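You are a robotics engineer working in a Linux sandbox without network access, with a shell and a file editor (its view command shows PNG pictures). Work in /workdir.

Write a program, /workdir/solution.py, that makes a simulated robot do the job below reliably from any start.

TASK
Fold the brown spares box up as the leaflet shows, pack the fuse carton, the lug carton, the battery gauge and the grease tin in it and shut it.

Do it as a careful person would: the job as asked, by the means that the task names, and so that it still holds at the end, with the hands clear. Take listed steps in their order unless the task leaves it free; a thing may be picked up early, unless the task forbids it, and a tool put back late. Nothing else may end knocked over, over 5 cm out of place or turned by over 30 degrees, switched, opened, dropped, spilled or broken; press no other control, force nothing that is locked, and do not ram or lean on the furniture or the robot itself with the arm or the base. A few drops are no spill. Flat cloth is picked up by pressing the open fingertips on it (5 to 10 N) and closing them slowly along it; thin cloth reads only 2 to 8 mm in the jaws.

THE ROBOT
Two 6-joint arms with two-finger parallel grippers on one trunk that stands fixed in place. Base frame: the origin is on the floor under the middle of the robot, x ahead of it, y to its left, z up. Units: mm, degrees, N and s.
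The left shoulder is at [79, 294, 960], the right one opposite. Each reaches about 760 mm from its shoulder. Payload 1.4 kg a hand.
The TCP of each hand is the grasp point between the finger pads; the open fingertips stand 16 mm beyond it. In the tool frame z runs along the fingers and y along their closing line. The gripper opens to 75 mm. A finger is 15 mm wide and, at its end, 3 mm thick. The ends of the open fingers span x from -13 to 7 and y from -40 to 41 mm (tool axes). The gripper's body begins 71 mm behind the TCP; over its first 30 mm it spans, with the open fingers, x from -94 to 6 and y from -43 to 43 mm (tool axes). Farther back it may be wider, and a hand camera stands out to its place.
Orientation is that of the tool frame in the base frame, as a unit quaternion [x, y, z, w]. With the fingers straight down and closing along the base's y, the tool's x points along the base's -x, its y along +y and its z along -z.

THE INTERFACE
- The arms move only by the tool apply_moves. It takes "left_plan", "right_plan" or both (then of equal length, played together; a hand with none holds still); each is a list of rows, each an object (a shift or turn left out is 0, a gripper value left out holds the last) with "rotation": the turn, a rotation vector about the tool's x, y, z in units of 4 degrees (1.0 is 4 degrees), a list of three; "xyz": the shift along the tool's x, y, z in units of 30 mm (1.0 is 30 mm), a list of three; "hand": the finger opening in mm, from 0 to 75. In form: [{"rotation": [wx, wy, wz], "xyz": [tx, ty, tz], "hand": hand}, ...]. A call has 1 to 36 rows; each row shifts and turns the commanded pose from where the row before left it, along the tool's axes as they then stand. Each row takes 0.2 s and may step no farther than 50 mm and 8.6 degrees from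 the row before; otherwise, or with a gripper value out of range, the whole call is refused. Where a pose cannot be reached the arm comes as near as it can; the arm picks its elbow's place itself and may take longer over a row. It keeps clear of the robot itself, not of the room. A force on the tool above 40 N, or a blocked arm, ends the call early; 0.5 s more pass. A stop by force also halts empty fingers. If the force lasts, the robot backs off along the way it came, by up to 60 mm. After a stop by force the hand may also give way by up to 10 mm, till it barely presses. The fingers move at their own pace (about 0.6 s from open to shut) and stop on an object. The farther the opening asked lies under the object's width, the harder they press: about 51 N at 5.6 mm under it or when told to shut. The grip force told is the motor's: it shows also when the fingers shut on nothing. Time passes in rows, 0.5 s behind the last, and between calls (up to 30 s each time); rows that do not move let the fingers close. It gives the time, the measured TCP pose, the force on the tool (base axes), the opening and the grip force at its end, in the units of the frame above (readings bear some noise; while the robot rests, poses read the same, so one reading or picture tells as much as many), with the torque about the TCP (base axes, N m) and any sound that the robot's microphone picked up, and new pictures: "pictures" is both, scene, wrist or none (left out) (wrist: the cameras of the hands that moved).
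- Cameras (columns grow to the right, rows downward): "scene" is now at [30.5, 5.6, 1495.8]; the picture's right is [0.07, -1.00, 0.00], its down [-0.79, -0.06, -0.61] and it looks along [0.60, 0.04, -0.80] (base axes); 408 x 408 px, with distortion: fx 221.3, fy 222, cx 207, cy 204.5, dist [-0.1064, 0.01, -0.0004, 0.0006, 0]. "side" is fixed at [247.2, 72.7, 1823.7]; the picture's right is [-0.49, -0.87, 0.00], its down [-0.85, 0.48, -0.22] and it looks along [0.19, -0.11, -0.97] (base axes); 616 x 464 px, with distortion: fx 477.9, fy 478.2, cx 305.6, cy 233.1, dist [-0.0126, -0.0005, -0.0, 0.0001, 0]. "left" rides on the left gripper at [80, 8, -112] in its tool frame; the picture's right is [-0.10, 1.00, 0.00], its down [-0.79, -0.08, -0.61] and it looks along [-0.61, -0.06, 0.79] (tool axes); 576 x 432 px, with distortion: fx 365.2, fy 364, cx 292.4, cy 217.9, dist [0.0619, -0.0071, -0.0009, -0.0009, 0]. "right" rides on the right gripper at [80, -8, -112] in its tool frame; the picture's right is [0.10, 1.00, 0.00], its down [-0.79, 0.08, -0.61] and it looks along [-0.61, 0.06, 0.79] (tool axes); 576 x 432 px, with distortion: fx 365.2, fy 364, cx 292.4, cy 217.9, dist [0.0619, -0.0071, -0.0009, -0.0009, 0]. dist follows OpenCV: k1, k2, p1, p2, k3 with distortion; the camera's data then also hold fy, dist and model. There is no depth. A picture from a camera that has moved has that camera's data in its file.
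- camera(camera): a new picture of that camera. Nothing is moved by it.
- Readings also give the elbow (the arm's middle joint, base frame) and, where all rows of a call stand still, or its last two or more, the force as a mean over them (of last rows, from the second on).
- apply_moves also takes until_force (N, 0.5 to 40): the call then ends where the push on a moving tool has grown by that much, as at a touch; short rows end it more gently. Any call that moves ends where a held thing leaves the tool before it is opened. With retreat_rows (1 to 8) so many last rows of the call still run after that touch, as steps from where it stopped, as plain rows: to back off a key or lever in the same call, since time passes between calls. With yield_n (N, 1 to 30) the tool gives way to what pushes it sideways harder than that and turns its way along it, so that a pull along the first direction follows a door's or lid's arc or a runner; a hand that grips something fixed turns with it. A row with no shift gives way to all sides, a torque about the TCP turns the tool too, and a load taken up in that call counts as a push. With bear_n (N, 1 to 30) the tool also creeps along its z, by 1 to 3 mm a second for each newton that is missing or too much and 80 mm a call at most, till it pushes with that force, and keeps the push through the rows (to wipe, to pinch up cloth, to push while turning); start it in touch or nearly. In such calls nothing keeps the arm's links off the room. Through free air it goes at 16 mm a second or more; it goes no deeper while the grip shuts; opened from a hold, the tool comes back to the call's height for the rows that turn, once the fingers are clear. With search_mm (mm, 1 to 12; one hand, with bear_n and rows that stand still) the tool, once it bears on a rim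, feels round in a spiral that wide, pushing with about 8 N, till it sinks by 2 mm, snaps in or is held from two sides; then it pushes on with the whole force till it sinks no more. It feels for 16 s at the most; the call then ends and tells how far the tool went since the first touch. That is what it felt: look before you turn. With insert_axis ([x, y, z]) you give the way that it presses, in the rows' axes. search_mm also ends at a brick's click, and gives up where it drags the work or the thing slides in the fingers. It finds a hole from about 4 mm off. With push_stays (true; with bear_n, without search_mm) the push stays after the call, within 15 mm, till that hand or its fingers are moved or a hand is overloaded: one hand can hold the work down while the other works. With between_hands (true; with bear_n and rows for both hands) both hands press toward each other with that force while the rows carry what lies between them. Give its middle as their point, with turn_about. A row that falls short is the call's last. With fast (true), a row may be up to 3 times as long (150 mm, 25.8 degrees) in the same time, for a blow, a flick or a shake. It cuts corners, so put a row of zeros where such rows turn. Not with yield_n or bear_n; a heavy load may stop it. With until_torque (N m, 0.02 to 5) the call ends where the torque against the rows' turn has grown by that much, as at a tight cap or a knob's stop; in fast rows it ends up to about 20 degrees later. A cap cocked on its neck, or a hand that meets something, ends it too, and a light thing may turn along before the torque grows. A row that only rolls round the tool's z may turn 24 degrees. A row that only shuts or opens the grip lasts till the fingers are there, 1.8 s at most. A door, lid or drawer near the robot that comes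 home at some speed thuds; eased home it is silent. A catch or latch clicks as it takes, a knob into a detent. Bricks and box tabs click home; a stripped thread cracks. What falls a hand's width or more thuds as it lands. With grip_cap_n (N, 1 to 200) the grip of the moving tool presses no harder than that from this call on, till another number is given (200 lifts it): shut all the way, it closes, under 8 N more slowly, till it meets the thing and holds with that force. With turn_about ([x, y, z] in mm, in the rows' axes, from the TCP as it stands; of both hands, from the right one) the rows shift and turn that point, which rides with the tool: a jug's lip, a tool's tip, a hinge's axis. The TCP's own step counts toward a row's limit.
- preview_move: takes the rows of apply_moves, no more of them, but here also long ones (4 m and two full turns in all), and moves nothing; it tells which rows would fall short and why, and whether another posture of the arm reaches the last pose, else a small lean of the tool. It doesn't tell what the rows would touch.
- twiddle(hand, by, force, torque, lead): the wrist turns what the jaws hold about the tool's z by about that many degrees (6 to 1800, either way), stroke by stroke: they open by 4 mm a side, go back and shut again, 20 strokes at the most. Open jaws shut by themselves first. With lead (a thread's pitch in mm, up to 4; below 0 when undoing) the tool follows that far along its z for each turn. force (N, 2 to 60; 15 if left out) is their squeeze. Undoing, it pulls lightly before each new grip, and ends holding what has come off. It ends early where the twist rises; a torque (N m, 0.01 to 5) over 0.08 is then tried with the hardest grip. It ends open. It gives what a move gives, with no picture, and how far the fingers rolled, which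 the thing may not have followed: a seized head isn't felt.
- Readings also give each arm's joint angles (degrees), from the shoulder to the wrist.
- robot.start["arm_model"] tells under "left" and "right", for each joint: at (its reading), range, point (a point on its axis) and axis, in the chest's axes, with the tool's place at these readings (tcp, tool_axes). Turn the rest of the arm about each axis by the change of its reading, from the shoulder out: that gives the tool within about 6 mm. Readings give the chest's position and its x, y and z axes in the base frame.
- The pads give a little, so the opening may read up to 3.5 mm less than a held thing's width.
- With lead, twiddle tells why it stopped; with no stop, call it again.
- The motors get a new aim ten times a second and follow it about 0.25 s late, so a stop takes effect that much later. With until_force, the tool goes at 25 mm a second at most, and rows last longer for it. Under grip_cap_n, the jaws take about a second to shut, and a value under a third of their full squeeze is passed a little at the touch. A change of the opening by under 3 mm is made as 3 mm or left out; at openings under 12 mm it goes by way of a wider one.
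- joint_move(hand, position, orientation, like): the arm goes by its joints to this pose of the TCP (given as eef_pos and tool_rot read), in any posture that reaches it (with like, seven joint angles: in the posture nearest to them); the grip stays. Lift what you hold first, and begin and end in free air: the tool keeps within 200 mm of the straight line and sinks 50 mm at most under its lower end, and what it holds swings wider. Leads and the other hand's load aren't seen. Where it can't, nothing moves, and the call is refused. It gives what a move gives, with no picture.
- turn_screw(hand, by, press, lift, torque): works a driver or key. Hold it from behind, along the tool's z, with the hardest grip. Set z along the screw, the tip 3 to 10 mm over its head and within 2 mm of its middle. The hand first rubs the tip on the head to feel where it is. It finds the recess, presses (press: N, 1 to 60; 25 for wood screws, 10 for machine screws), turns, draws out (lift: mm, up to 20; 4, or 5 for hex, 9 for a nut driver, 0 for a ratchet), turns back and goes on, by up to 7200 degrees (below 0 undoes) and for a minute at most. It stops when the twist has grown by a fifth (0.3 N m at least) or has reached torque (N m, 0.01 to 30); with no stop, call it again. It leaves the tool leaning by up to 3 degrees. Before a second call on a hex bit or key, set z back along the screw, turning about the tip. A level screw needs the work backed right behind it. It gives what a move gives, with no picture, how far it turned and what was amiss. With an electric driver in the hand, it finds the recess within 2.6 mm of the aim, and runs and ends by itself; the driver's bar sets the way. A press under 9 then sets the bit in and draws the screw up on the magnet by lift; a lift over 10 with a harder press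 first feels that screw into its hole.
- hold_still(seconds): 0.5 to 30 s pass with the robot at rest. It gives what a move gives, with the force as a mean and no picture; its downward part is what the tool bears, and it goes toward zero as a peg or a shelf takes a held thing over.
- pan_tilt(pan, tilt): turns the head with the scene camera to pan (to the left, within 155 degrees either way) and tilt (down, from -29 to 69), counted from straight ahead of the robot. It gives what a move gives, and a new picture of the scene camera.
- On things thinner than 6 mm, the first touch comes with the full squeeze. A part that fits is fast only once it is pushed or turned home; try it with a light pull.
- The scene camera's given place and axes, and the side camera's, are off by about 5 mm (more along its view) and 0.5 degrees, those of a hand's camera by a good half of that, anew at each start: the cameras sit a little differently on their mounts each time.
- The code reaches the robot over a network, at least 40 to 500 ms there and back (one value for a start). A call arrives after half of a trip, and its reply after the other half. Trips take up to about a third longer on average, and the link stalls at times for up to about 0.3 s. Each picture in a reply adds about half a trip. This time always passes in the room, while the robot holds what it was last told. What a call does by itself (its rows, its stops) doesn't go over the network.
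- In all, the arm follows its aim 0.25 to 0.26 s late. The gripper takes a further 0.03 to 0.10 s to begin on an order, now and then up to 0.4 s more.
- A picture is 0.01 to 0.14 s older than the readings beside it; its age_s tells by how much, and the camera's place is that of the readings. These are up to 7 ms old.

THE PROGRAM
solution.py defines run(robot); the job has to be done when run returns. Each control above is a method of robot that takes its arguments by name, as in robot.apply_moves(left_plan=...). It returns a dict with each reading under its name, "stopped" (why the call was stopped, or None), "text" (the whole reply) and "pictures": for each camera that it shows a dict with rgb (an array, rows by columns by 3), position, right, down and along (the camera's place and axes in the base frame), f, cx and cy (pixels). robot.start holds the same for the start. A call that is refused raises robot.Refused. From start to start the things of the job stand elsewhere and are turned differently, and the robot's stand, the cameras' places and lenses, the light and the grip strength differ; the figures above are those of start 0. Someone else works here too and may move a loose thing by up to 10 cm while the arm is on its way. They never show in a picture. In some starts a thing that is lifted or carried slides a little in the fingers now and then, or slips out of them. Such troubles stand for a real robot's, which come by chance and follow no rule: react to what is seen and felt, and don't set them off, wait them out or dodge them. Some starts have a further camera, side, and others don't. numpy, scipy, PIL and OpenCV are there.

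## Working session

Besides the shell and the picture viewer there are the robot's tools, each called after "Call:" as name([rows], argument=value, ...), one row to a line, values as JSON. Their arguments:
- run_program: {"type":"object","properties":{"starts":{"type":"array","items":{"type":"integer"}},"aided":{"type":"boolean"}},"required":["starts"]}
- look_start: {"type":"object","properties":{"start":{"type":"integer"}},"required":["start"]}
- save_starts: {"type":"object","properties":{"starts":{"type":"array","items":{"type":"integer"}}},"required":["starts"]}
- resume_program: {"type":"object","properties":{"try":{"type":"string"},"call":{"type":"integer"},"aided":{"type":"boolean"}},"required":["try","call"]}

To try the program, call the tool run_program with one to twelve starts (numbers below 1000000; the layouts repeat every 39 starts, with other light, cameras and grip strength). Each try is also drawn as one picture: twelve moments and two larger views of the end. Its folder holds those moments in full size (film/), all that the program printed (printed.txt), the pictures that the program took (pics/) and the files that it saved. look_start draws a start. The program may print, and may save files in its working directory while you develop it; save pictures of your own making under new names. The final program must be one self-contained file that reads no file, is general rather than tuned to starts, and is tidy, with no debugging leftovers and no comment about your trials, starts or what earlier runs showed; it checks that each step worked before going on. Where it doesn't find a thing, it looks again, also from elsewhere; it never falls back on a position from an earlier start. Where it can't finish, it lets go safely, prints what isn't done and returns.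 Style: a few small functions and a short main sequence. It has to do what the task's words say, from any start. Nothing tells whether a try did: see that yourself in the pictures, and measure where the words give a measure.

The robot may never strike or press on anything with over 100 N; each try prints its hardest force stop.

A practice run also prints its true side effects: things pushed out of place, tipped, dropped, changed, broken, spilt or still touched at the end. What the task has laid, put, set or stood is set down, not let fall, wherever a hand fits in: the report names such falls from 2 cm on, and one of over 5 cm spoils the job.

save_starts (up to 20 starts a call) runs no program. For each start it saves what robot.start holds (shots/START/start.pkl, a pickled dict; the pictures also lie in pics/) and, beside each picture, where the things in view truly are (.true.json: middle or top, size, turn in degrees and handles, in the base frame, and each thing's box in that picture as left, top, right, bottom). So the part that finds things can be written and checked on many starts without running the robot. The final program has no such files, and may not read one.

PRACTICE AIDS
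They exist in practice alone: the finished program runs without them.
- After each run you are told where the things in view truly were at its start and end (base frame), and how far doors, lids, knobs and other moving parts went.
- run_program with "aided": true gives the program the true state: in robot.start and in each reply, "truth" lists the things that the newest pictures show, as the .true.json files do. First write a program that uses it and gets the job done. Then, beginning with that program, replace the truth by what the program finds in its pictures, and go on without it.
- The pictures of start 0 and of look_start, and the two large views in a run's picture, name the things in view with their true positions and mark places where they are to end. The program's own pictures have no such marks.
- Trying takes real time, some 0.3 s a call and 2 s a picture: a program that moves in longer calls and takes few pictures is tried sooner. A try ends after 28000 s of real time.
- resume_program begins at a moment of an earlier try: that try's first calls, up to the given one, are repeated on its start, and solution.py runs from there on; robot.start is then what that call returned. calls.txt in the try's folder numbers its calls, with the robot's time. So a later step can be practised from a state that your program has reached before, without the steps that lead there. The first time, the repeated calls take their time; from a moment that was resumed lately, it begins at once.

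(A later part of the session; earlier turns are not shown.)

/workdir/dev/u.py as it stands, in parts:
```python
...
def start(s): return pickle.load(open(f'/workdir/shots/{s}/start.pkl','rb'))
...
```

View /tmp/m.png

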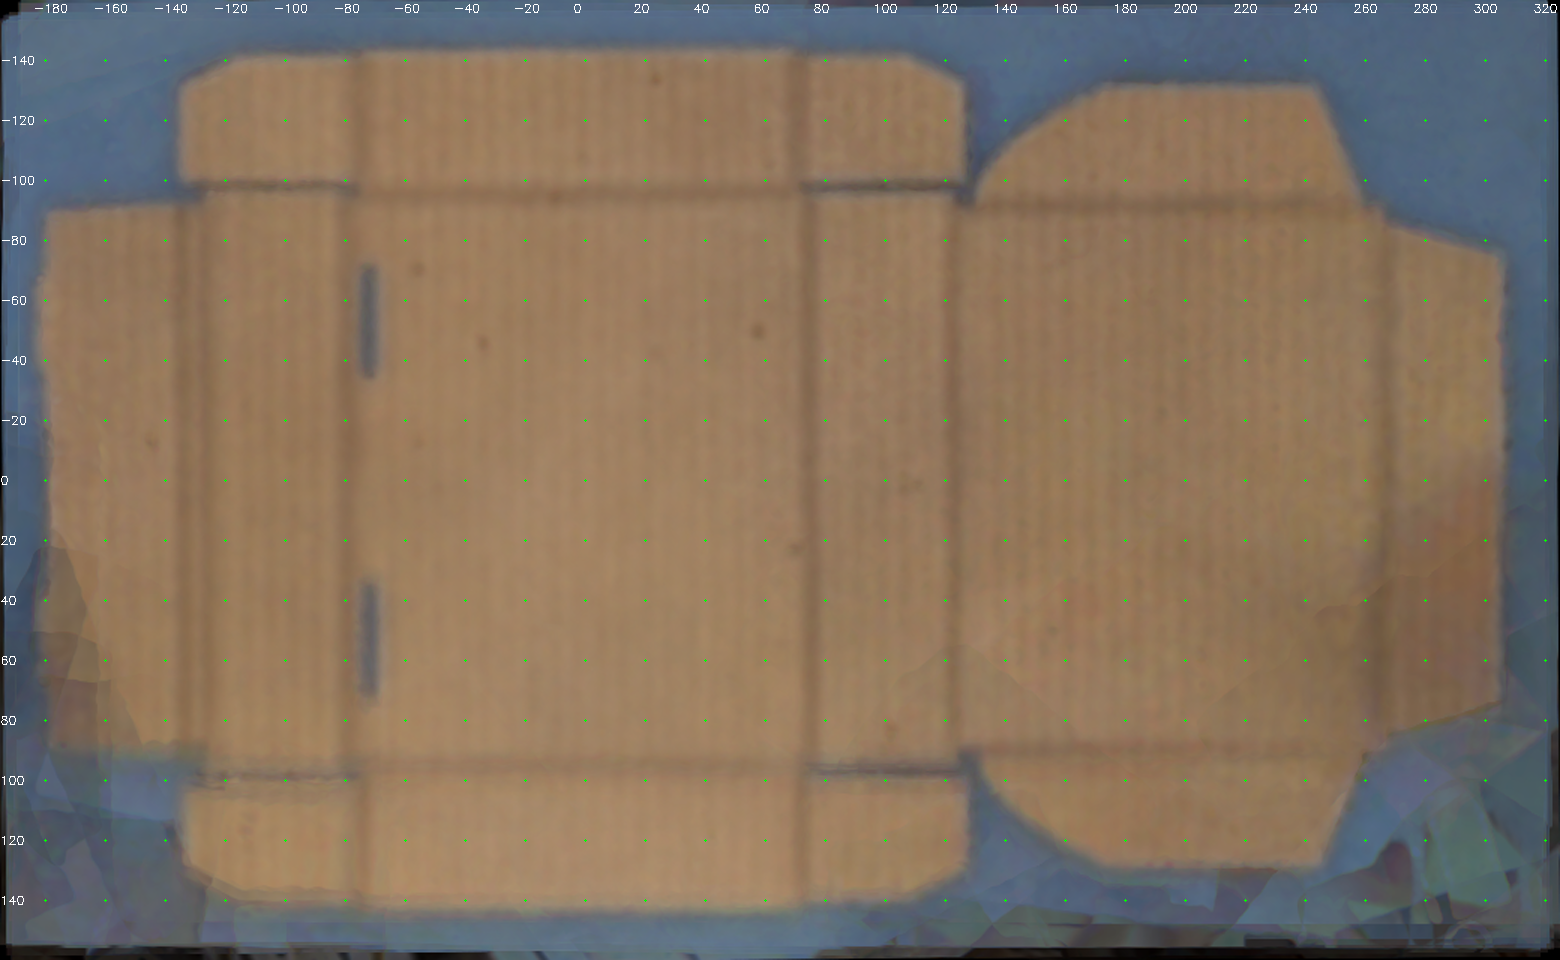

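```bash
cd /workdir
cat > dev/kin.py <<'E'
import numpy as np
from scipy.spatial.transform import Rotation as Rot
DOWN=np.array([[-1,0,0],[0,1,0],[0,0,-1.]])
def rot(ax,deg): return Rot.from_rotvec(np.array(ax,float)/np.linalg.norm(ax)*np.radians(deg)).as_matrix()
def rx(d): return rot([1,0,0],d)
def ry(d): return rot([0,1,0],d)
def rz(d): return rot([0,0,1],d)
def rv(R): return np.degrees(Rot.from_matrix(R).as_rotvec())
def fk_model(m,q):
    R=np.eye(3);t=np.zeros(3)
    for a,p,ax,qq in zip(m['at'],m['point'],m['axis'],q):
        if np.linalg.norm(ax)<.5: continue
        Q=rot(ax,qq-a); p=np.array(p); t=t+R@(p-Q@p); R=R@Q
    return R@m['tcp']+t+[0,0,960], R@np.array(m['tool_axes']).T
def ik(side,p,R):
    "joint angles in a side-neutral convention: yaw(left+), shoulder, elbow, wrist pitch, wrist yaw(0 straight), roll; plus stretch"
    x,z=R[:,0],R[:,2]
    w=np.array(p)-44.5*x-166*z-[60,300 if side=='left' else -300,960]
    a=np.arctan2(w[1],w[0]); e=np.array([np.cos(a),np.sin(a),0]); n=np.array([-e[1],e[0],0])
    j5=np.arcsin(np.clip(z@n,-1,1)); d=z-(z@n)*n; d/=np.linalg.norm(d)
    v=w-74*d-20*e; r,h=v@e,v[2]; D=np.hypot(r,h); l1,l2=263.9,252.2
    c=np.clip((D*D-l1*l1-l2*l2)/(2*l1*l2),-1,1); el=np.arccos(c)
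    sh=np.arctan2(r,h)-np.arctan2(l2*np.sin(el),l1+l2*np.cos(el))
    pitch=np.arctan2(d@e,d[2])%(2*np.pi)
    x0=np.cross(n,d); y0=np.cross(z,x0)
    j6=np.arctan2(x@y0,x@x0)
    j=np.degrees([a,sh,el,pitch-sh-el,j5,j6]); j[2]+=13.8; j[3]-=13.8*0; 
    return j,D
if __name__=='__main__':
    from u import *
    for s in (0,1):
        st=start(s)
        for side in ('left','right'):
            m=st['arm_model'][side]
            for q in (m['at'],[10,40,0,60,20,50,-70],[-30,20,0,120,-20,120,50]):
                p,R=fk_model(m,q); print(side,np.round(q,1),ik(side,p,R)[0].round(1),ik(side,p,R)[1].round())
E
cd dev; python3 kin.py
```

```text
left [17.  14.8  0.  94.2 71.1 89.7 16.9] [-17.   15.   94.2  84.8  -0.3 -16.9] 394.0
left [ 10  40   0  60  20  50 -70] [-10.1  40.   60.   33.8 -39.9  70. ] 475.0
left [-30  20   0 120 -20 120  50] [ 30.1  20.  119.9  -6.2  29.9 -50. ] 310.0
right [-28.3   5.2   0.   95.5  79.2  90.7 -28. ] [-28.2   5.3  95.4  92.9  -0.7 -27.9] 391.0
right [ 10  40   0  60  20  50 -70] [ 10.1  40.   59.9  33.8  39.9 -70. ] 475.0
right [-30  20   0 120 -20 120  50] [-30.1  20.  119.9  -6.1 -29.9  50. ] 310.0
left [26.   7.   0.  96.5 76.9 89.8 25.9] [-26.    7.2  96.5  90.6  -0.2 -25.9] 388.0
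left [ 10  40   0  60  20  50 -70] [-10.1  40.   59.9  33.8 -39.9  70. ] 475.0
left [-30  20   0 120 -20 120  50] [ 30.1  20.  120.   -6.2  29.9 -50. ] 310.0
right [31.8 16.9  0.  91.5 71.4 89.5 31.5] [31.8 17.  91.4 85.1  0.5 31.5] 402.0
right [ 10  40   0  60  20  50 -70] [ 10.1  40.   59.9  33.8  39.9 -70. ] 475.0
right [-30  20   0 120 -20 120  50] [-30.1  20.  120.   -6.2 -29.9  50. ] 310.0
```

```bash
cd /workdir; sed -i 's/j\[3\]-=13.8\*0; /j[3]-=13.8/' dev/kin.py; cat > dev/lib.py <<'E'
import sys; sys.path.insert(0,'/workdir/dev')
import numpy as np, pickle
from kin import *
np.set_printoptions(suppress=True,linewidth=200,precision=1)
def unit(v): v=np.array(v,float); return v/np.linalg.norm(v)
def frame(z,x):
    z=unit(z); x=unit(np.array(x,float)-np.dot(x,z)*z); return np.c_[x,np.cross(z,x),z]
class Arm:
    def __init__(s,robot,side):
        s.r=robot;s.side=side;s.read(robot.start);s.p,s.R=s.mp,s.mR
    def read(s,o):
        s.mp=np.array(o[s.side+'_eef_pos']);s.mR=Rot.from_quat(o[s.side+'_tool_rot']).as_matrix();s.f=np.array(o[s.side+'_force']);s.w=o[s.side+'_gripper_width'];s.o=o
    def rows(s,p,R,step=35,turn=7,hand=None,n=None):
        p=np.array(p,float); w=Rot.from_matrix(s.R.T@R).as_rotvec()
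        n=n or max(1,int(np.ceil(max(np.linalg.norm(p-s.p)/step,np.degrees(np.linalg.norm(w))/turn))))
        d=(p-s.p)/n; out=[]
        for i in range(n):
            r={'xyz':list(s.R.T@d/30),'rotation':list(np.degrees(w)/n/4)}
            if hand is not None:r['hand']=float(hand)
            out.append(r); s.p=s.p+d; s.R=s.R@Rot.from_rotvec(w/n).as_matrix()
        return out
    def send(s,rows,pictures='none',say=True,**k):
        o=s.r.apply_moves(**{s.side+'_plan':rows},pictures=pictures,**k); s.read(o)
        if say: print(s.side[0],'t',o['time'],'cmd',s.p,'err',s.mp-s.p,rv(s.mR@s.R.T),'F',s.f,'w',s.w,o['stopped'] or '',extra(o))
        return o
    def go(s,p=None,R=None,step=35,turn=7,hand=None,n=None,**k):
        return s.send(s.rows(s.p if p is None else p,s.R if R is None else R,step,turn,hand,n),**k)
def extra(o):
    return ' | '.join(l for l in o['text'].split('\n') if not l.startswith(('time','left_','right_','chest','head','left joints','right joints')))
E
cat > solution.py <<'E'
import sys; sys.path.insert(0,'/workdir/dev')
from lib import *
def run(robot):
    L=Arm(robot,'left');A=Arm(robot,'right')
    A.go([400,-100,900],DOWN)
    for i in range(3): A.go()
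    for i in range(6): A.go(A.p+[0,2,0])
    for i in range(6): A.go(A.p+[2,0,0])
    for i in range(6): A.go(A.p+[0,0,2])
    for i in range(6): A.go(A.p+[0,0,-2])
    A.go([400,-60,900],DOWN)
    R=frame([.25,-.9,-.35],[0,0,1]); print(ik('left',[380,90,880],R))
    R=frame([.3,-.9,-.3],[-1,0,0]); print(ik('left',[340,70,960],R))
    L.go([340,70,960],R,pictures='wrist')
    A.go(R=rz(50)@DOWN); robot.camera(camera='left')
    A.go(R=rz(90)@DOWN); robot.camera(camera='left')
    A.go(hand=0,n=4); robot.camera(camera='left'); robot.camera(camera='right')
    A.go(R=rz(0)@DOWN); robot.camera(camera='left')
    A.go(R=rz(-60)@DOWN); robot.camera(camera='left')
    A.go([700,-300,900],DOWN)
    A.go()
    A.go(A.p+[-100,0,0])
    A.go(A.p+[-100,0,0])
E
```

```text
(no output)
```

Call:
run_program(starts=[0])

```text
start 0: the program ran to its end; ended at 46 s after 45 calls; force stops 0; side effects: none; picture: runs/004_start0/film.png
truly, at the start (base frame, mm): brown spares box middle [416.0, 65.0, 741.0], turned -169.0 degrees; fuse carton middle [366.0, 419.0, 749.0], turned 59.0 degrees; brown spares box inside top [416.0, 64.0, 743.0], turned -169.0 degrees; lug carton middle [524.0, 359.0, 750.0], turned -31.0 degrees; battery gauge middle [457.0, -380.0, 750.0], turned 108.0 degrees; grease tin middle [522.0, -293.0, 749.0], turned 139.0 degrees; brown spares box inner wall middle [385.0, 217.0, 741.0], turned to 0.0 degrees (shut 90.0, open 0.0); brown spares box wall top middle [390.0, 191.0, 741.0], turned to -0.0 degrees (shut 90.0, open 0.0); brown spares box front wall middle [396.0, 164.0, 741.0], turned to -0.0 degrees (shut 90.0, open 0.0); brown spares box right front ear middle [277.0, 142.0, 741.0], turned to -0.0 degrees (shut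 90.0, open 0.0); brown spares box right side middle [297.0, 42.0, 741.0], turned to 0.0 degrees (shut 90.0, open 0.0); brown spares box left front ear middle [514.0, 189.0, 741.0], turned to -0.0 degrees (shut 90.0, open 0.0); brown spares box left side middle [534.0, 89.0, 741.0], turned to 0.0 degrees (shut 90.0, open 0.0); brown spares box back wall middle [435.0, -33.0, 741.0], turned to -0.0 degrees (shut 90.0, open 0.0); brown spares box right back ear middle [317.0, -57.0, 741.0], turned to 0.0 degrees (shut 90.0, open 0.0); brown spares box left back ear middle [553.0, -9.0, 741.0], turned to 0.0 degrees (shut 90.0, open 0.0)
truly, at the end (base frame, mm): brown spares box middle [416.0, 65.0, 741.0], turned -169.0 degrees; fuse carton middle [366.0, 419.0, 749.0], turned 59.0 degrees; brown spares box inside top [416.0, 64.0, 743.0], turned -169.0 degrees; lug carton middle [524.0, 359.0, 750.0], turned -31.0 degrees; battery gauge middle [457.0, -380.0, 750.0], turned 108.0 degrees; grease tin middle [522.0, -293.0, 749.0], turned 139.0 degrees; brown spares box right back ear middle [317.0, -57.0, 741.0], turned to 0.0 degrees (shut 90.0, open 0.0); brown spares box back wall middle [435.0, -33.0, 741.0], turned to -0.0 degrees (shut 90.0, open 0.0); brown spares box right side middle [297.0, 42.0, 741.0], turned to 0.0 degrees (shut 90.0, open 0.0); brown spares box right lid wing middle [346.0, -152.0, 741.0], turned to 0.0 degrees (shut 90.0, open 0.0); brown spares box lid middle [454.0, -127.0, 741.0], turned to 0.0 degrees (shut 90.0, open 0.0); brown spares box right front ear middle [277.0, 142.0, 741.0], turned to -0.0 degrees (shut 90.0, open 0.0); brown spares box front wall middle [396.0, 164.0, 741.0], turned to -0.0 degrees (shut 90.0, open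 0.0); brown spares box left back ear middle [553.0, -9.0, 741.0], turned to 0.0 degrees (shut 90.0, open 0.0); brown spares box wall top middle [390.0, 191.0, 741.0], turned to -0.0 degrees (shut 90.0, open 0.0); brown spares box left side middle [534.0, 89.0, 741.0], turned to 0.0 degrees (shut 90.0, open 0.0)
truly, parts that move: brown spares box inner wall turns from 90 (shut) to 0 (open) degrees: 0 at the start, 0 to 0 on the way, 0 at the end; brown spares box wall top turns from 90 (shut) to 0 (open) degrees: -0 at the start, -0 to -0 on the way, -0 at the end; brown spares box front wall turns from 90 (shut) to 0 (open) degrees: -0 at the start, -0 to -0 on the way, -0 at the end; brown spares box right front ear turns from 90 (shut) to 0 (open) degrees: -0 at the start, -0 to -0 on the way, -0 at the end; brown spares box right side turns from 90 (shut) to 0 (open) degrees: 0 at the start, 0 to 0 on the way, 0 at the end; brown spares box left front ear turns from 90 (shut) to 0 (open) degrees: -0 at the start, -0 to -0 on the way, -0 at the end; brown spares box left side turns from 90 (shut) to 0 (open) degrees: 0 at the start, 0 to 0 on the way, 0 at the end; brown spares box back wall turns from 90 (shut) to 0 (open) degrees: -0 at the start, -0 to -0 on the way, -0 at the end
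err [-1.1  1.5  2.4] [ 0.5 -0.3  0.1] F [-3.8 -1.6 -0.1] w 75.0  
r t 16.5 cmd [412. -88. 904.] err [-0.9  1.5  2.3] [ 0.5 -0.3  0.1] F [-5.7 -3.2 -2.1] w 75.0  
r t 17.4 cmd [412. -88. 906.] err [-0.8  2.4  2.9] [ 0.6 -0.5  0.2] F [ 0.8 -0.6 -0.1] w 75.0  
r t 18.2 cmd [412. -88. 908.] err [-1.6  1.6  1.8] [ 0.3 -0.2  0.1] F [-3.5 -1.6 -1.2] w 75.0  
r t 19.0 cmd [412. -88. 910.] err [-0.9  1.2  2.5] [ 0.5 -0.2  0.1] F [-6.4 -3.7 -1.8] w 75.0  
r t 19.8 cmd [412. -88. 912.] err [-0.7  1.9  2.3] [ 0.5 -0.3  0.1] F [-1.7  0.2 -1.2] w 75.0  
r t 20.6 cmd [412. -88. 910.] err [-0.4  2.2  2.9] [ 0.5 -0.2  0.1] F [-3.6 -2.3  0.2] w 75.0  
r t 21.4 cmd [412. -88. 908.] err [0.1 2.1 4.7] [ 0.5 -0.3  0.1] F [ 0.2 -0.6  0.8] w 75.0  
r t 22.2 cmd [412. -88. 906.] err [0.1 2.3 6.5] [ 0.5 -0.3  0.1] F [1.  0.7 0.6] w 75.0  
r t 23.1 cmd [412. -88. 904.] err [0.3 2.1 7.2] [ 0.5 -0.3  0.1] F [ 0.7 -0.3  0.8] w 75.0  
r t 23.9 cmd [412. -88. 902.] err [-0.1  1.7  5.6] [ 0.5 -0.2  0.1] F [0.5 0.4 2.1] w 75.0  
r t 24.7 cmd [412. -88. 900.] err [-0.6  1.8  5.9] [ 0.5 -0.2  0.1] F [0.6 0.7 1.6] w 75.0  
r t 25.5 cmd [400. -60. 900.] err [-0.5 -0.8  1.9] [0.3 0.2 0.3] F [-4.6 -4.3 -1.5] w 75.0  
(array([  -9.4,   30.2,  147.5,  -46. ,  -58.2, -142.9]), np.float64(203.15051117932347))
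(array([-13.8,   2.6, 144.1, -26.1, -53.7, -58.7]), np.float64(217.28915098796926))
l t 28.3 cmd [340.  70. 960.] err [4.1 1.7 3.6] [ 0.3 -1.1  0.7] F [0.  0.4 2.1] w 75.0  
r t 30.5 cmd [400. -60. 900.] err [ 1.  -0.1  1.2] [ 0.3 -0.1 -0.8] F [4.2 4.  1.8] w 75.0  
r t 32.5 cmd [400. -60. 900.] err [-0.3 -1.3 -4.6] [-0.3  0.8 -0.5] F [4.9 3.9 0.5] w 75.0  
r t 34.6 cmd [400. -60. 900.] err [-0.4 -1.4 -4.8] [-0.4  0.7 -0.5] F [ 2.9  1.5 -0.3] w 0.0  
r t 38.2 cmd [400. -60. 900.] err [-1.1  1.3 -5.9] [-0.5  0.8  0.7] F [ 6.   2.2 -0.1] w 0.0  
r t 40.8 cmd [400. -60. 900.] err [-2.   0.6 -3.8] [-0.5  0.8  0.9] F [3.5 1.9 0.5] w 0.0  
r t 42.6 cmd [ 700. -300.  900.] err [-189.8  151.1    3.7] [  0.7  -1.2 -38.4] F [-5.9 -2.1 -1.6] w 0.0  right hand out of reach, approached as far as the arm can: row 5 (row 5: joint 4 at its end (1 is at the shoulder); short by 36.0 mm and 5.0 degrees)
r t 43.4 cmd [ 700. -300.  900.] err [-189.8  151.1    3.7] [  0.6  -1.3 -38.5] F [-5.3 -1.5 -1.3] w 0.0  
r t 44.6 cmd [ 600. -300.  900.] err [-170.2  213.3   -5.3] [ -0.4   0.4 -37.8] F [5.1 1.7 0.4] w 0.0  
r t 45.8 cmd [ 500. -300.  900.] err [-149.   277.2   -5.2] [ -0.5   0.4 -37.7] F [4.8 2.  1.8] w 0.0
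```

```bash
cd /workdir/runs/004_start0; head -18 printed.txt; cd pics; ls *.png | tr '\n' ' '; python3 -c "
import cv2,numpy as np,glob
fs=sorted(glob.glob('*_left.png'))[1:]
ims=[cv2.convertScaleAbs(cv2.imread(f),alpha=1.6) for f in fs]
cv2.imwrite('/tmp/m.png',np.vstack([np.hstack(ims[i*3:i*3+3]) for i in range(2)]))
"
```

```text
r t 2.8 cmd [ 400. -100.  900.] err [-0.7 -0.4  1.7] [ 0.5 -0.3  0.5] F [-4.1 -2.2 -1.3] w 75.0  
r t 3.6 cmd [ 400. -100.  900.] err [-0.5 -0.1  1.8] [ 0.5 -0.3  0.5] F [-3.5 -1.5 -1.3] w 75.0  
r t 4.4 cmd [ 400. -100.  900.] err [-0.4 -0.1  1.8] [ 0.5 -0.3  0.5] F [-3.1 -1.8 -0.9] w 75.0  
r t 5.2 cmd [ 400. -100.  900.] err [-0.4 -0.1  1.8] [ 0.5 -0.3  0.5] F [-3.  -2.1 -1. ] w 75.0  
r t 6.0 cmd [400. -98. 900.] err [-0.2 -0.6  2. ] [ 0.6 -0.3  0.3] F [-3.6  0.1 -0.2] w 75.0  
r t 6.8 cmd [400. -96. 900.] err [ 0.  -1.1  1.6] [ 0.6 -0.2  0.3] F [-5.1 -3.1 -1.6] w 75.0  
r t 7.6 cmd [400. -94. 900.] err [ 0.3 -1.6  2.5] [ 0.6 -0.3  0.3] F [-3.7 -1.7 -1. ] w 75.0  
r t 8.4 cmd [400. -92. 900.] err [ 0.3 -1.5  2.9] [ 0.6 -0.3  0.3] F [-3.2 -1.9 -0.6] w 75.0  
r t 9.2 cmd [400. -90. 900.] err [ 0.7 -0.9  2.3] [ 0.6 -0.3  0.3] F [-2.8 -2.7 -1. ] w 75.0  
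r t 10.1 cmd [400. -88. 900.] err [ 0.1 -1.5  1.6] [ 0.6 -0.2  0.5] F [-4.1 -3.3 -0.9] w 75.0  
r t 10.8 cmd [402. -88. 900.] err [ 0.3 -0.4  1.8] [ 0.6 -0.2  0.5] F [-3.9 -2.4 -1. ] w 75.0  
r t 11.7 cmd [404. -88. 900.] err [-0.3 -0.   2.5] [ 0.6 -0.3  0.3] F [-3.8 -2.9 -1.3] w 75.0  
r t 12.5 cmd [406. -88. 900.] err [-0.3  0.7  1.8] [ 0.6 -0.3  0.3] F [-3.4 -2.1 -0.8] w 75.0  
r t 13.3 cmd [408. -88. 900.] err [-0.5  1.1  2.3] [ 0.6 -0.3  0.2] F [-4.1 -2.2 -0.5] w 75.0  
r t 14.1 cmd [410. -88. 900.] err [-1.   0.8  1.8] [ 0.5 -0.2  0.1] F [-5.8 -3.4 -0.9] w 75.0  
r t 14.9 cmd [412. -88. 900.] err [-1.6  1.6  1.6] [ 0.5 -0.3  0.1] F [-3.4 -2.  -0.6] w 75.0  
r t 15.7 cmd [412. -88. 902.] err [-1.1  1.5  2.4] [ 0.5 -0.3  0.1] F [-3.8 -1.6 -0.1] w 75.0  
r t 16.5 cmd [412. -88. 904.] err [-0.9  1.5  2.3] [ 0.5 -0.3  0.1] F [-5.7 -3.2 -2.1] w 75.0  
000_left.png 000_right.png 000_scene.png 000_side.png 034_left.png 037_left.png 039_left.png 042_left.png 043_right.png 045_left.png 048_left.png 
```

View /tmp/m.png

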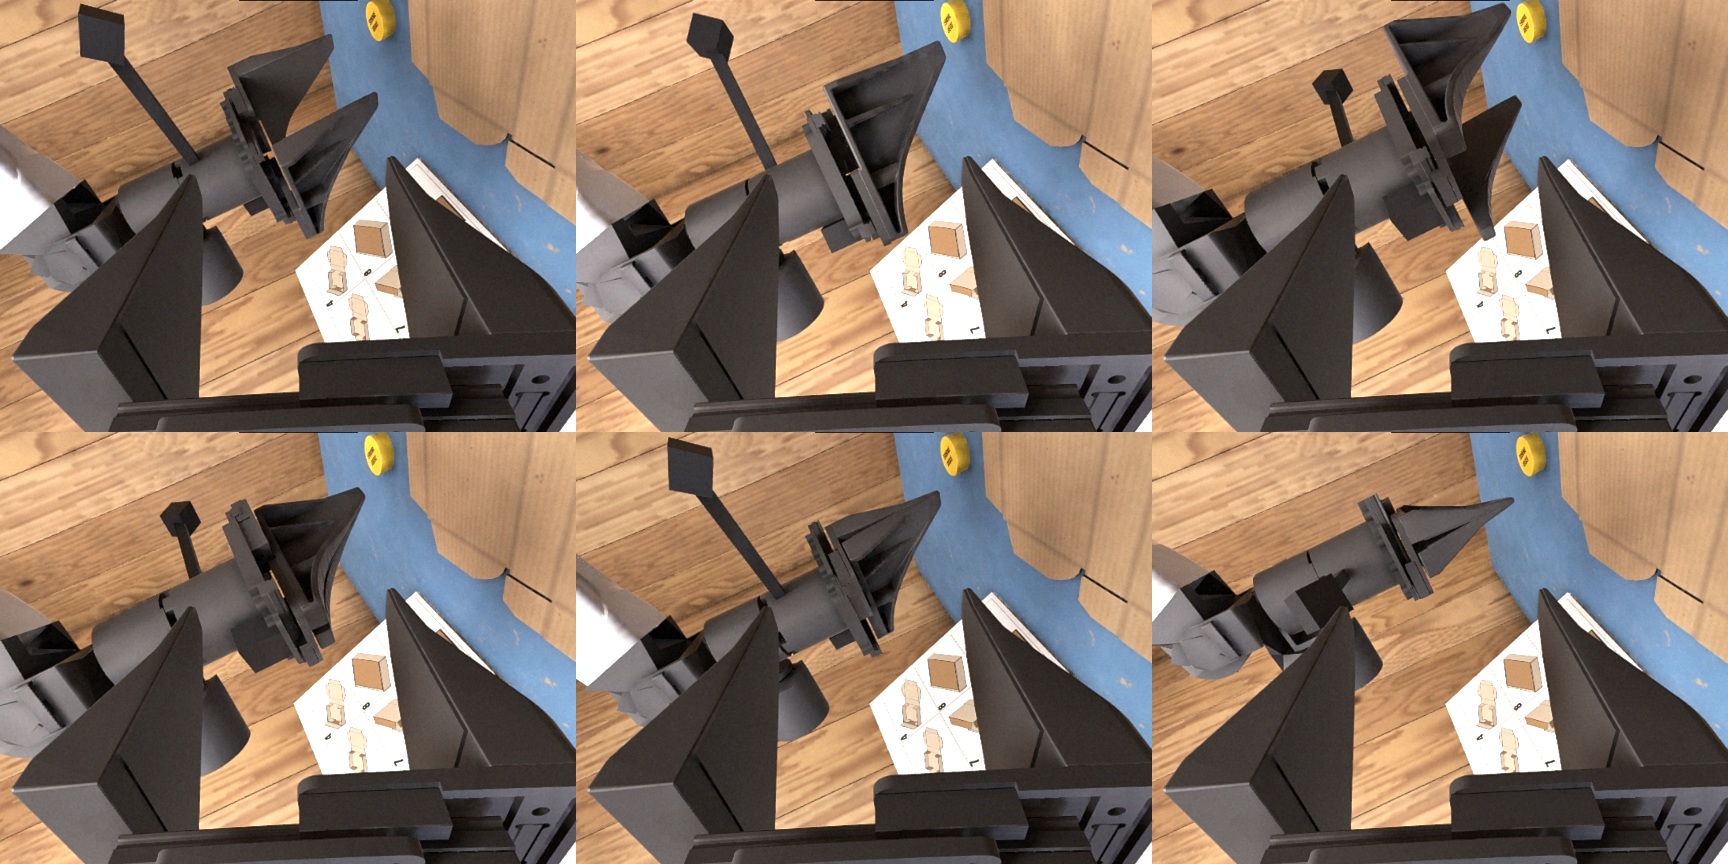

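```bash
cd /workdir
cat >> dev/lib.py <<'E'
def angles(o):
    d={t['name'][17:]:t['now'] for t in o.get('truth',[]) if 'now' in t} if isinstance(o.get('truth'),list) else {t['name'][17:]:t['now'] for t in o['truth']['things'] if 'now' in t}
    return d
def things(o):
    t=o.get('truth'); t=t if isinstance(t,list) else t['things']
    return {x['name'].replace('brown spares box','').strip():x for x in t}
SHORT={'inner wall':'iw','wall top':'wt','front wall':'fw','right front ear':'rfe','left front ear':'lfe','right back ear':'rbe','left back ear':'lbe','right side':'rs','left side':'ls','back wall':'bw','lid':'lid','lid flap':'flap','right lid wing':'rw','left lid wing':'lw'}
def show(robot,cam='side',tag=''):
    o=robot.camera(camera=cam); T=things(o)
    print('  ##',tag,(T['']['centre'],T['']['yaw'],T['']['tilt']) if '' in T else None,' '.join(f"{v}={T[k]['now']:.0f}" for k,v in SHORT.items() if k in T))
    return T
class Box:
    def __init__(s,c,yaw): s.c=np.array([c[0],c[1],740.]); s.R=rz(yaw)
    def P(s,x,y,z=0): return s.c+s.R@[x,y,z]
    def V(s,x,y,z=0): return s.R@[x,y,z]
E
cat > solution.py <<'E'
import sys; sys.path.insert(0,'/workdir/dev')
from lib import *
def run(robot):
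    L=Arm(robot,'left');A=Arm(robot,'right')
    B=Box([416,65],-169)
    R=frame([.3,.35,-1],[-1,-.6,0]); tip=np.array([0,0,16.])
    p=B.P(20,0,0)-R@tip; print(ik('right',p,R))
    L.go([350,320,900],DOWN)
    A.go(p+[0,0,60],R,hand=0)
    A.go(p+[0,0,-15],until_force=5,step=10)
    A.p=A.mp.copy()
    A.go()
    A.go(A.p+[0,0,-5]);A.go(A.p+[0,0,-5])
    for tilt in (10,25,45):
        u=B.V(0,1)   # push direction
        z=u*np.sin(np.radians(tilt))+np.array([0,0,-np.cos(np.radians(tilt))])
        R=frame(z,B.V(1,0)); sg=-np.sign(R[:,1]@u)
        tip=np.array([0,sg*38.5,16.])
        p=B.P(0,-200,0)-R@tip; print(tilt,ik('left',p,R))
        L.go(p+[0,0,40],R)
        L.go(p+[0,0,-15],until_force=5,step=10)
        L.p=L.mp.copy()
        L.go(L.p+[0,0,-2],pictures='wrist')
        for i in range(4):
            L.go(L.p+u*9,step=3)
        show(robot,'left')
        for i in range(2):
            L.go(L.p+u*1+[0,0,8],step=3)
        show(robot,'left')
        L.go(L.p-u*30,step=10); L.go(L.p+[0,0,30])
        show(robot,'left')
E
```

```text
(no output)
```

Call:
run_program(starts=[0], aided=true)

```text
start 0: the program ran to its end; ended at 59 s after 48 calls; force stops 0; side effects: none; picture: runs/005_start0/film.png
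truly, at the start (base frame, mm): brown spares box middle [416.0, 65.0, 741.0], turned -169.0 degrees; fuse carton middle [366.0, 419.0, 749.0], turned 59.0 degrees; brown spares box inside top [416.0, 64.0, 743.0], turned -169.0 degrees; lug carton middle [524.0, 359.0, 750.0], turned -31.0 degrees; battery gauge middle [457.0, -380.0, 750.0], turned 108.0 degrees; grease tin middle [522.0, -293.0, 749.0], turned 139.0 degrees; brown spares box inner wall middle [385.0, 217.0, 741.0], turned to 0.0 degrees (shut 90.0, open 0.0); brown spares box wall top middle [390.0, 191.0, 741.0], turned to -0.0 degrees (shut 90.0, open 0.0); brown spares box front wall middle [396.0, 164.0, 741.0], turned to -0.0 degrees (shut 90.0, open 0.0); brown spares box right front ear middle [277.0, 142.0, 741.0], turned to -0.0 degrees (shut 90.0, open 0.0); brown spares box right side middle [297.0, 42.0, 741.0], turned to 0.0 degrees (shut 90.0, open 0.0); brown spares box left front ear middle [514.0, 189.0, 741.0], turned to -0.0 degrees (shut 90.0, open 0.0); brown spares box left side middle [534.0, 89.0, 741.0], turned to 0.0 degrees (shut 90.0, open 0.0); brown spares box back wall middle [435.0, -33.0, 741.0], turned to -0.0 degrees (shut 90.0, open 0.0); brown spares box right back ear middle [317.0, -57.0, 741.0], turned to 0.0 degrees (shut 90.0, open 0.0); brown spares box left back ear middle [553.0, -9.0, 741.0], turned to 0.0 degrees (shut 90.0, open 0.0)
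truly, at the end (base frame, mm): brown spares box middle [418.0, 56.0, 742.0], turned -169.0 degrees; fuse carton middle [366.0, 419.0, 749.0], turned 59.0 degrees; brown spares box inside top [418.0, 55.0, 743.0], turned -169.0 degrees; lug carton middle [524.0, 359.0, 750.0], turned -31.0 degrees; battery gauge middle [457.0, -380.0, 750.0], turned 108.0 degrees; grease tin middle [522.0, -293.0, 749.0], turned 139.0 degrees; brown spares box inner wall middle [389.0, 209.0, 742.0], turned to -0.0 degrees (shut 90.0, open 0.0); brown spares box wall top middle [394.0, 182.0, 742.0], turned to -0.0 degrees (shut 90.0, open 0.0); brown spares box right side middle [299.0, 34.0, 742.0], turned to 0.0 degrees (shut 90.0, open 0.0); brown spares box back wall middle [436.0, -43.0, 742.0], turned to -0.0 degrees (shut 90.0, open 0.0); brown spares box front wall middle [399.0, 155.0, 742.0], turned to 0.0 degrees (shut 90.0, open 0.0); brown spares box right back ear middle [318.0, -65.0, 742.0], turned to 0.0 degrees (shut 90.0, open 0.0); brown spares box right front ear middle [280.0, 134.0, 742.0], turned to 0.0 degrees (shut 90.0, open 0.0); brown spares box left side middle [536.0, 79.0, 742.0], turned to 0.0 degrees (shut 90.0, open 0.0); brown spares box left front ear middle [517.0, 179.0, 742.0], turned to 0.0 degrees (shut 90.0, open 0.0); brown spares box left back ear middle [555.0, -20.0, 742.0], turned to 0.0 degrees (shut 90.0, open 0.0)
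truly, parts that move: brown spares box inner wall turns from 90 (shut) to 0 (open) degrees: 0 at the start, 0 to 0 on the way, -0 at the end; brown spares box wall top turns from 90 (shut) to 0 (open) degrees: -0 at the start, -0 to -0 on the way, -0 at the end; brown spares box front wall turns from 90 (shut) to 0 (open) degrees: -0 at the start, -0 to -0 on the way, 0 at the end; brown spares box right front ear turns from 90 (shut) to 0 (open) degrees: -0 at the start, -0 to -0 on the way, 0 at the end; brown spares box right side turns from 90 (shut) to 0 (open) degrees: 0 at the start, 0 to 0 on the way, 0 at the end; brown spares box left front ear turns from 90 (shut) to 0 (open) degrees: -0 at the start, -0 to -0 on the way, 0 at the end; brown spares box left side turns from 90 (shut) to 0 (open) degrees: 0 at the start, 0 to 0 on the way, 0 at the end; brown spares box back wall turns from 90 (shut) to 0 (open) degrees: -0 at the start, -0 to -0 on the way, -0 at the end
9] [ 2.1 -0.9  1.2] F [-2.   4.9  5.1] w 75.0  
  ##  ([416.0, 64.0, 741.0], -169.0, 0) iw=-0 wt=-0 fw=0 rfe=-0 lfe=0 rbe=0 lbe=0 rs=0 ls=0 bw=0
l t 39.2 cmd [393.2 197.5 775.7] err [-5.5  6.1 -5.7] [ 1.9 -1.   0.6] F [-0.1  0.7 -0.3] w 75.0  
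l t 40.5 cmd [393.4 196.5 783.7] err [-7.   5.3 -9.8] [ 1.7 -0.6  0.6] F [-0.8  0.6 -2. ] w 75.0  
  ##  ([417.0, 57.0, 742.0], -169.0, 0) iw=-0 wt=-0 fw=0 rfe=0 lfe=0 rbe=0 lbe=0 rs=0 ls=0 bw=-0
l t 42.0 cmd [387.6 225.9 783.7] err [-2.   0.3 -6. ] [ 1.2 -0.9  0.8] F [ 1.9 -0.2 -1.5] w 75.0  
l t 42.8 cmd [387.6 225.9 813.7] err [-7.9  0.2 -6.8] [ 1.2 -0.2  0.7] F [ 0.1 -0.5 -1.3] w 75.0  
  ##  ([417.0, 57.0, 742.0], -169.0, 0) iw=-0 wt=-0 fw=0 rfe=0 lfe=0 rbe=0 lbe=0 rs=0 ls=0 bw=-0
45 (array([ 11.5,  39.6, 114.4,  26.5, -45. ,   0.7]), np.float64(329.8859459911681))
l t 44.2 cmd [380.9 245.7 818.5] err [-0.4  0.7  0.6] [ 1.3 -2.2  0.5] F [-1.  -0.9  0.8] w 75.0  
l t 47.0 cmd [380.9 245.7 763.5] err [-0.5  1.2 14.3] [ 0.7 -1.5  0.7] F [0.2 0.5 0. ] w 75.0 stopped in row 6 (left hand): the force on the tool changed by as much as was asked; the commanded pose now lies on the row's line, as far along as the tool got stopped in row 6 (left hand): the force on the tool changed by as much as was asked; the commanded pose now lies on the row's line, as far along as the tool got
l t 47.8 cmd [380.4 246.9 775.8] err [-0.1 -0.3  1.9] [ 0.7 -1.6  0.6] F [0.9 1.1 0.1] w 74.9  
l t 49.2 cmd [382.1 238.1 775.8] err [-0.3  5.   1.7] [ 0.9 -1.7  1.3] F [-0.8  3.8  3.2] w 74.9  
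l t 50.8 cmd [383.8 229.2 775.8] err [-0.8  1.5  1.7] [ 1.2 -1.7  0.2] F [1.1 1.  1. ] w 75.0  
l t 52.2 cmd [385.6 220.4 775.8] err [0.1 3.1 1.4] [ 1.1 -1.7  0.6] F [1.4 2.3 0.9] w 75.0  
l t 53.6 cmd [387.3 211.6 775.8] err [-0.1  1.9  1. ] [ 1.  -1.6  0.4] F [0.9 2.  1.7] w 75.0  
  ##  ([417.0, 57.0, 741.0], -169.0, 0) iw=-0 wt=-0 fw=0 rfe=0 lfe=0 rbe=0 lbe=0 rs=0 ls=0 bw=-0
l t 54.9 cmd [387.5 210.6 783.8] err [-2.4  1.6 -4.8] [ 1.  -1.3  0.5] F [ 2.3  1.  -1.5] w 75.0  
l t 56.1 cmd [387.7 209.6 791.8] err [-3.  1. -5.] [ 1.  -1.3  0.4] F [ 1.3  0.2 -1.8] w 75.0  
  ##  ([418.0, 56.0, 742.0], -169.0, 0) iw=-0 wt=-0 fw=0 rfe=0 lfe=0 rbe=0 lbe=0 rs=0 ls=0 bw=-0
l t 57.7 cmd [381.9 239.  791.8] err [-6.2 -1.6 -3.8] [ 1.2 -0.4  0.5] F [-1.3 -0.7 -1.1] w 75.0  
l t 58.5 cmd [381.9 239.  821.8] err [-7.2 -1.6 -6.7] [ 1.1 -0.2  0.5] F [ 0.4  0.1 -1.9] w 75.0  
  ##  ([418.0, 56.0, 742.0], -169.0, 0) iw=-0 wt=-0 fw=0 rfe=0 lfe=0 rbe=0 lbe=0 rs=0 ls=0 bw=-0
```

```bash
cd /workdir/runs/005_start0; head -34 printed.txt | cut -c1-125; cd pics; ls *.png | tr '\n' ' '; python3 -c "
import cv2,numpy as np,glob
fs=sorted(glob.glob('*_left.png'))[1:]
fs=[fs[i] for i in (0,1,2,4,5,6,8,9,10)]
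ims=[cv2.imread(f)[40:300] for f in fs]
cv2.imwrite('/tmp/m.png',np.vstack([np.hstack(ims[i*3:i*3+3]) for i in range(3)]))
"
```

```text
(array([44.9, 48.7, 89.9, 16.7,  1.9, 16.1]), np.float64(406.48677606825333))
l t 1.4 cmd [350. 320. 900.] err [-0.6  0.5  5.8] [ 0.2 -0.9  0.3] F [ 0.6 -0.8  0.7] w 75.0  
r t 5.2 cmd [392.   56.1 814.5] err [-0.2 -2.   4.6] [-0.1  0.1  0.2] F [-3.6 -4.1  0.7] w 0.0  
r t 8.7 cmd [392.   56.1 739.5] err [ 1.9  1.  26. ] [ 0.5 -0.4  0.1] F [0.  0.1 2.1] w 0.0 stopped in row 8 (right hand): th
r t 9.5 cmd [393.9  57.1 765.5] err [ 0.  -0.1  0. ] [ 0.4 -0.3  0.1] F [-1.7 -1.1  0.9] w 0.0  
r t 10.3 cmd [393.9  57.1 760.5] err [-0.3  0.1  4.6] [ 0.4 -0.3  0.2] F [-1.6 -2.1  2.4] w 0.0  
r t 11.1 cmd [393.9  57.1 755.5] err [-0.1 -0.1  9.3] [ 0.4 -0.3  0.1] F [-2.4 -1.7  3.5] w 0.0  
10 (array([ -5.7,  36.4, 110.5,  30.2,  -9.6, -17. ]), np.float64(343.11300243872245))
l t 12.5 cmd [384.5 226.8 802.4] err [2.  4.9 9.7] [ 0.5 -1.2  0.5] F [0.2 0.9 0.9] w 75.0  
l t 15.7 cmd [384.5 226.8 747.4] err [ 5.   4.5 14.6] [ 0.6 -1.5  0.5] F [ 0.2 -0.2  0.8] w 75.0 stopped in row 6 (left hand)
l t 16.5 cmd [389.5 231.3 760. ] err [0.1 0.3 2. ] [ 0.6 -1.5  0.5] F [-0.2  0.4  0.9] w 75.0  
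l t 18.0 cmd [391.2 222.5 760. ] err [-2.2  3.2  1.7] [ 1.  -1.3  0.2] F [-2.7  1.4  1.1] w 75.0  
l t 19.4 cmd [392.9 213.6 760. ] err [-2.2  4.2  2.4] [ 1.4 -1.3  0.3] F [-1.4  0.2  1. ] w 75.0  
l t 20.8 cmd [394.7 204.8 760. ] err [-1.5  5.1  1.7] [ 1.2 -1.5  0.4] F [-1.9  1.8  0.7] w 75.0  
l t 22.2 cmd [396.4 196.  760. ] err [-2.5  8.9  1.4] [ 1.8 -1.1  0.5] F [-3.4  2.   1.7] w 75.0  
  ##  ([416.0, 64.0, 741.0], -169.0, 0) iw=-0 wt=-0 fw=0 rfe=-0 lfe=0 rbe=0 lbe=0 rs=0 ls=0 bw=0
l t 23.6 cmd [396.6 195.  768. ] err [-2.5  7.5 -3.6] [ 1.8 -0.9  0.3] F [ 2.2  0.4 -1.4] w 75.0  
l t 24.8 cmd [396.8 194.  776. ] err [-4.9  5.4 -8.6] [ 1.7 -0.5  0.3] F [ 0.1  0.1 -1.4] w 75.0  
  ##  ([416.0, 64.0, 741.0], -169.0, 0) iw=-0 wt=-0 fw=0 rfe=-0 lfe=0 rbe=0 lbe=0 rs=0 ls=0 bw=-0
l t 26.3 cmd [391.  223.4 776. ] err [-1.7 -0.1 -5. ] [ 1.3 -0.7  0.7] F [ 2.1 -1.1 -1.5] w 75.0  
l t 27.1 cmd [391.  223.4 806. ] err [-5.3  0.8 -6.6] [ 1.3 -0.4  0.7] F [ 2.2  0.  -2.5] w 75.0  
  ##  ([416.0, 64.0, 741.0], -169.0, 0) iw=-0 wt=-0 fw=0 rfe=-0 lfe=0 rbe=0 lbe=0 rs=0 ls=0 bw=0
25 (array([  1.8,  35.2, 114.3,  26.2, -24.7, -10.1]), np.float64(330.0322811563247))
l t 28.5 cmd [383.2 233.7 810.8] err [-2.4 -1.6 -3.6] [ 1.  -0.5  0.7] F [ 0.3 -1.2 -0.5] w 75.0  
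l t 31.4 cmd [383.2 233.7 755.8] err [ 2.9  0.1 13.9] [ 0.8 -1.7  0.6] F [1.1 0.1 1.3] w 74.9 stopped in row 6 (left hand): t
l t 32.2 cmd [386.1 233.8 767.7] err [0.  0.5 2.1] [ 0.8 -1.8  0.7] F [ 1.  -0.2  0.1] w 75.0  
l t 33.7 cmd [387.8 225.  767.7] err [-1.3  1.7  2. ] [ 0.7 -1.8  0.3] F [-2.6  0.9  0.4] w 75.0  
l t 35.1 cmd [389.5 216.1 767.7] err [-3.   2.4  2. ] [ 0.5 -1.4  0.5] F [-1.9  0.3  0.4] w 75.0  
l t 36.5 cmd [391.3 207.3 767.7] err [-4.6  3.6  1.8] [ 0.4 -1.4  0.6] F [-1.7  1.4  2. ] w 75.0  
l t 37.9 cmd [393.  198.5 767.7] err [-5.7 11.1  0.9] [ 2.1 -0.9  1.2] F [-2.   4.9  5.1] w 75.0  
  ##  ([416.0, 64.0, 741.0], -169.0, 0) iw=-0 wt=-0 fw=0 rfe=-0 lfe=0 rbe=0 lbe=0 rs=0 ls=0 bw=0
l t 39.2 cmd [393.2 197.5 775.7] err [-5.5  6.1 -5.7] [ 1.9 -1.   0.6] F [-0.1  0.7 -0.3] w 75.0  
l t 40.5 cmd [393.4 196.5 783.7] err [-7.   5.3 -9.8] [ 1.7 -0.6  0.6] F [-0.8  0.6 -2. ] w 75.0  
  ##  ([417.0, 57.0, 742.0], -169.0, 0) iw=-0 wt=-0 fw=0 rfe=0 lfe=0 rbe=0 lbe=0 rs=0 ls=0 bw=-0
000_left.png 000_right.png 000_scene.png 000_side.png 012_left.png 018_left.png 021_left.png 025_left.png 029_left.png 035_left.png 038_left.png 042_left.png 045_left.png 052_left.png 055_left.png 058_left.png 
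```

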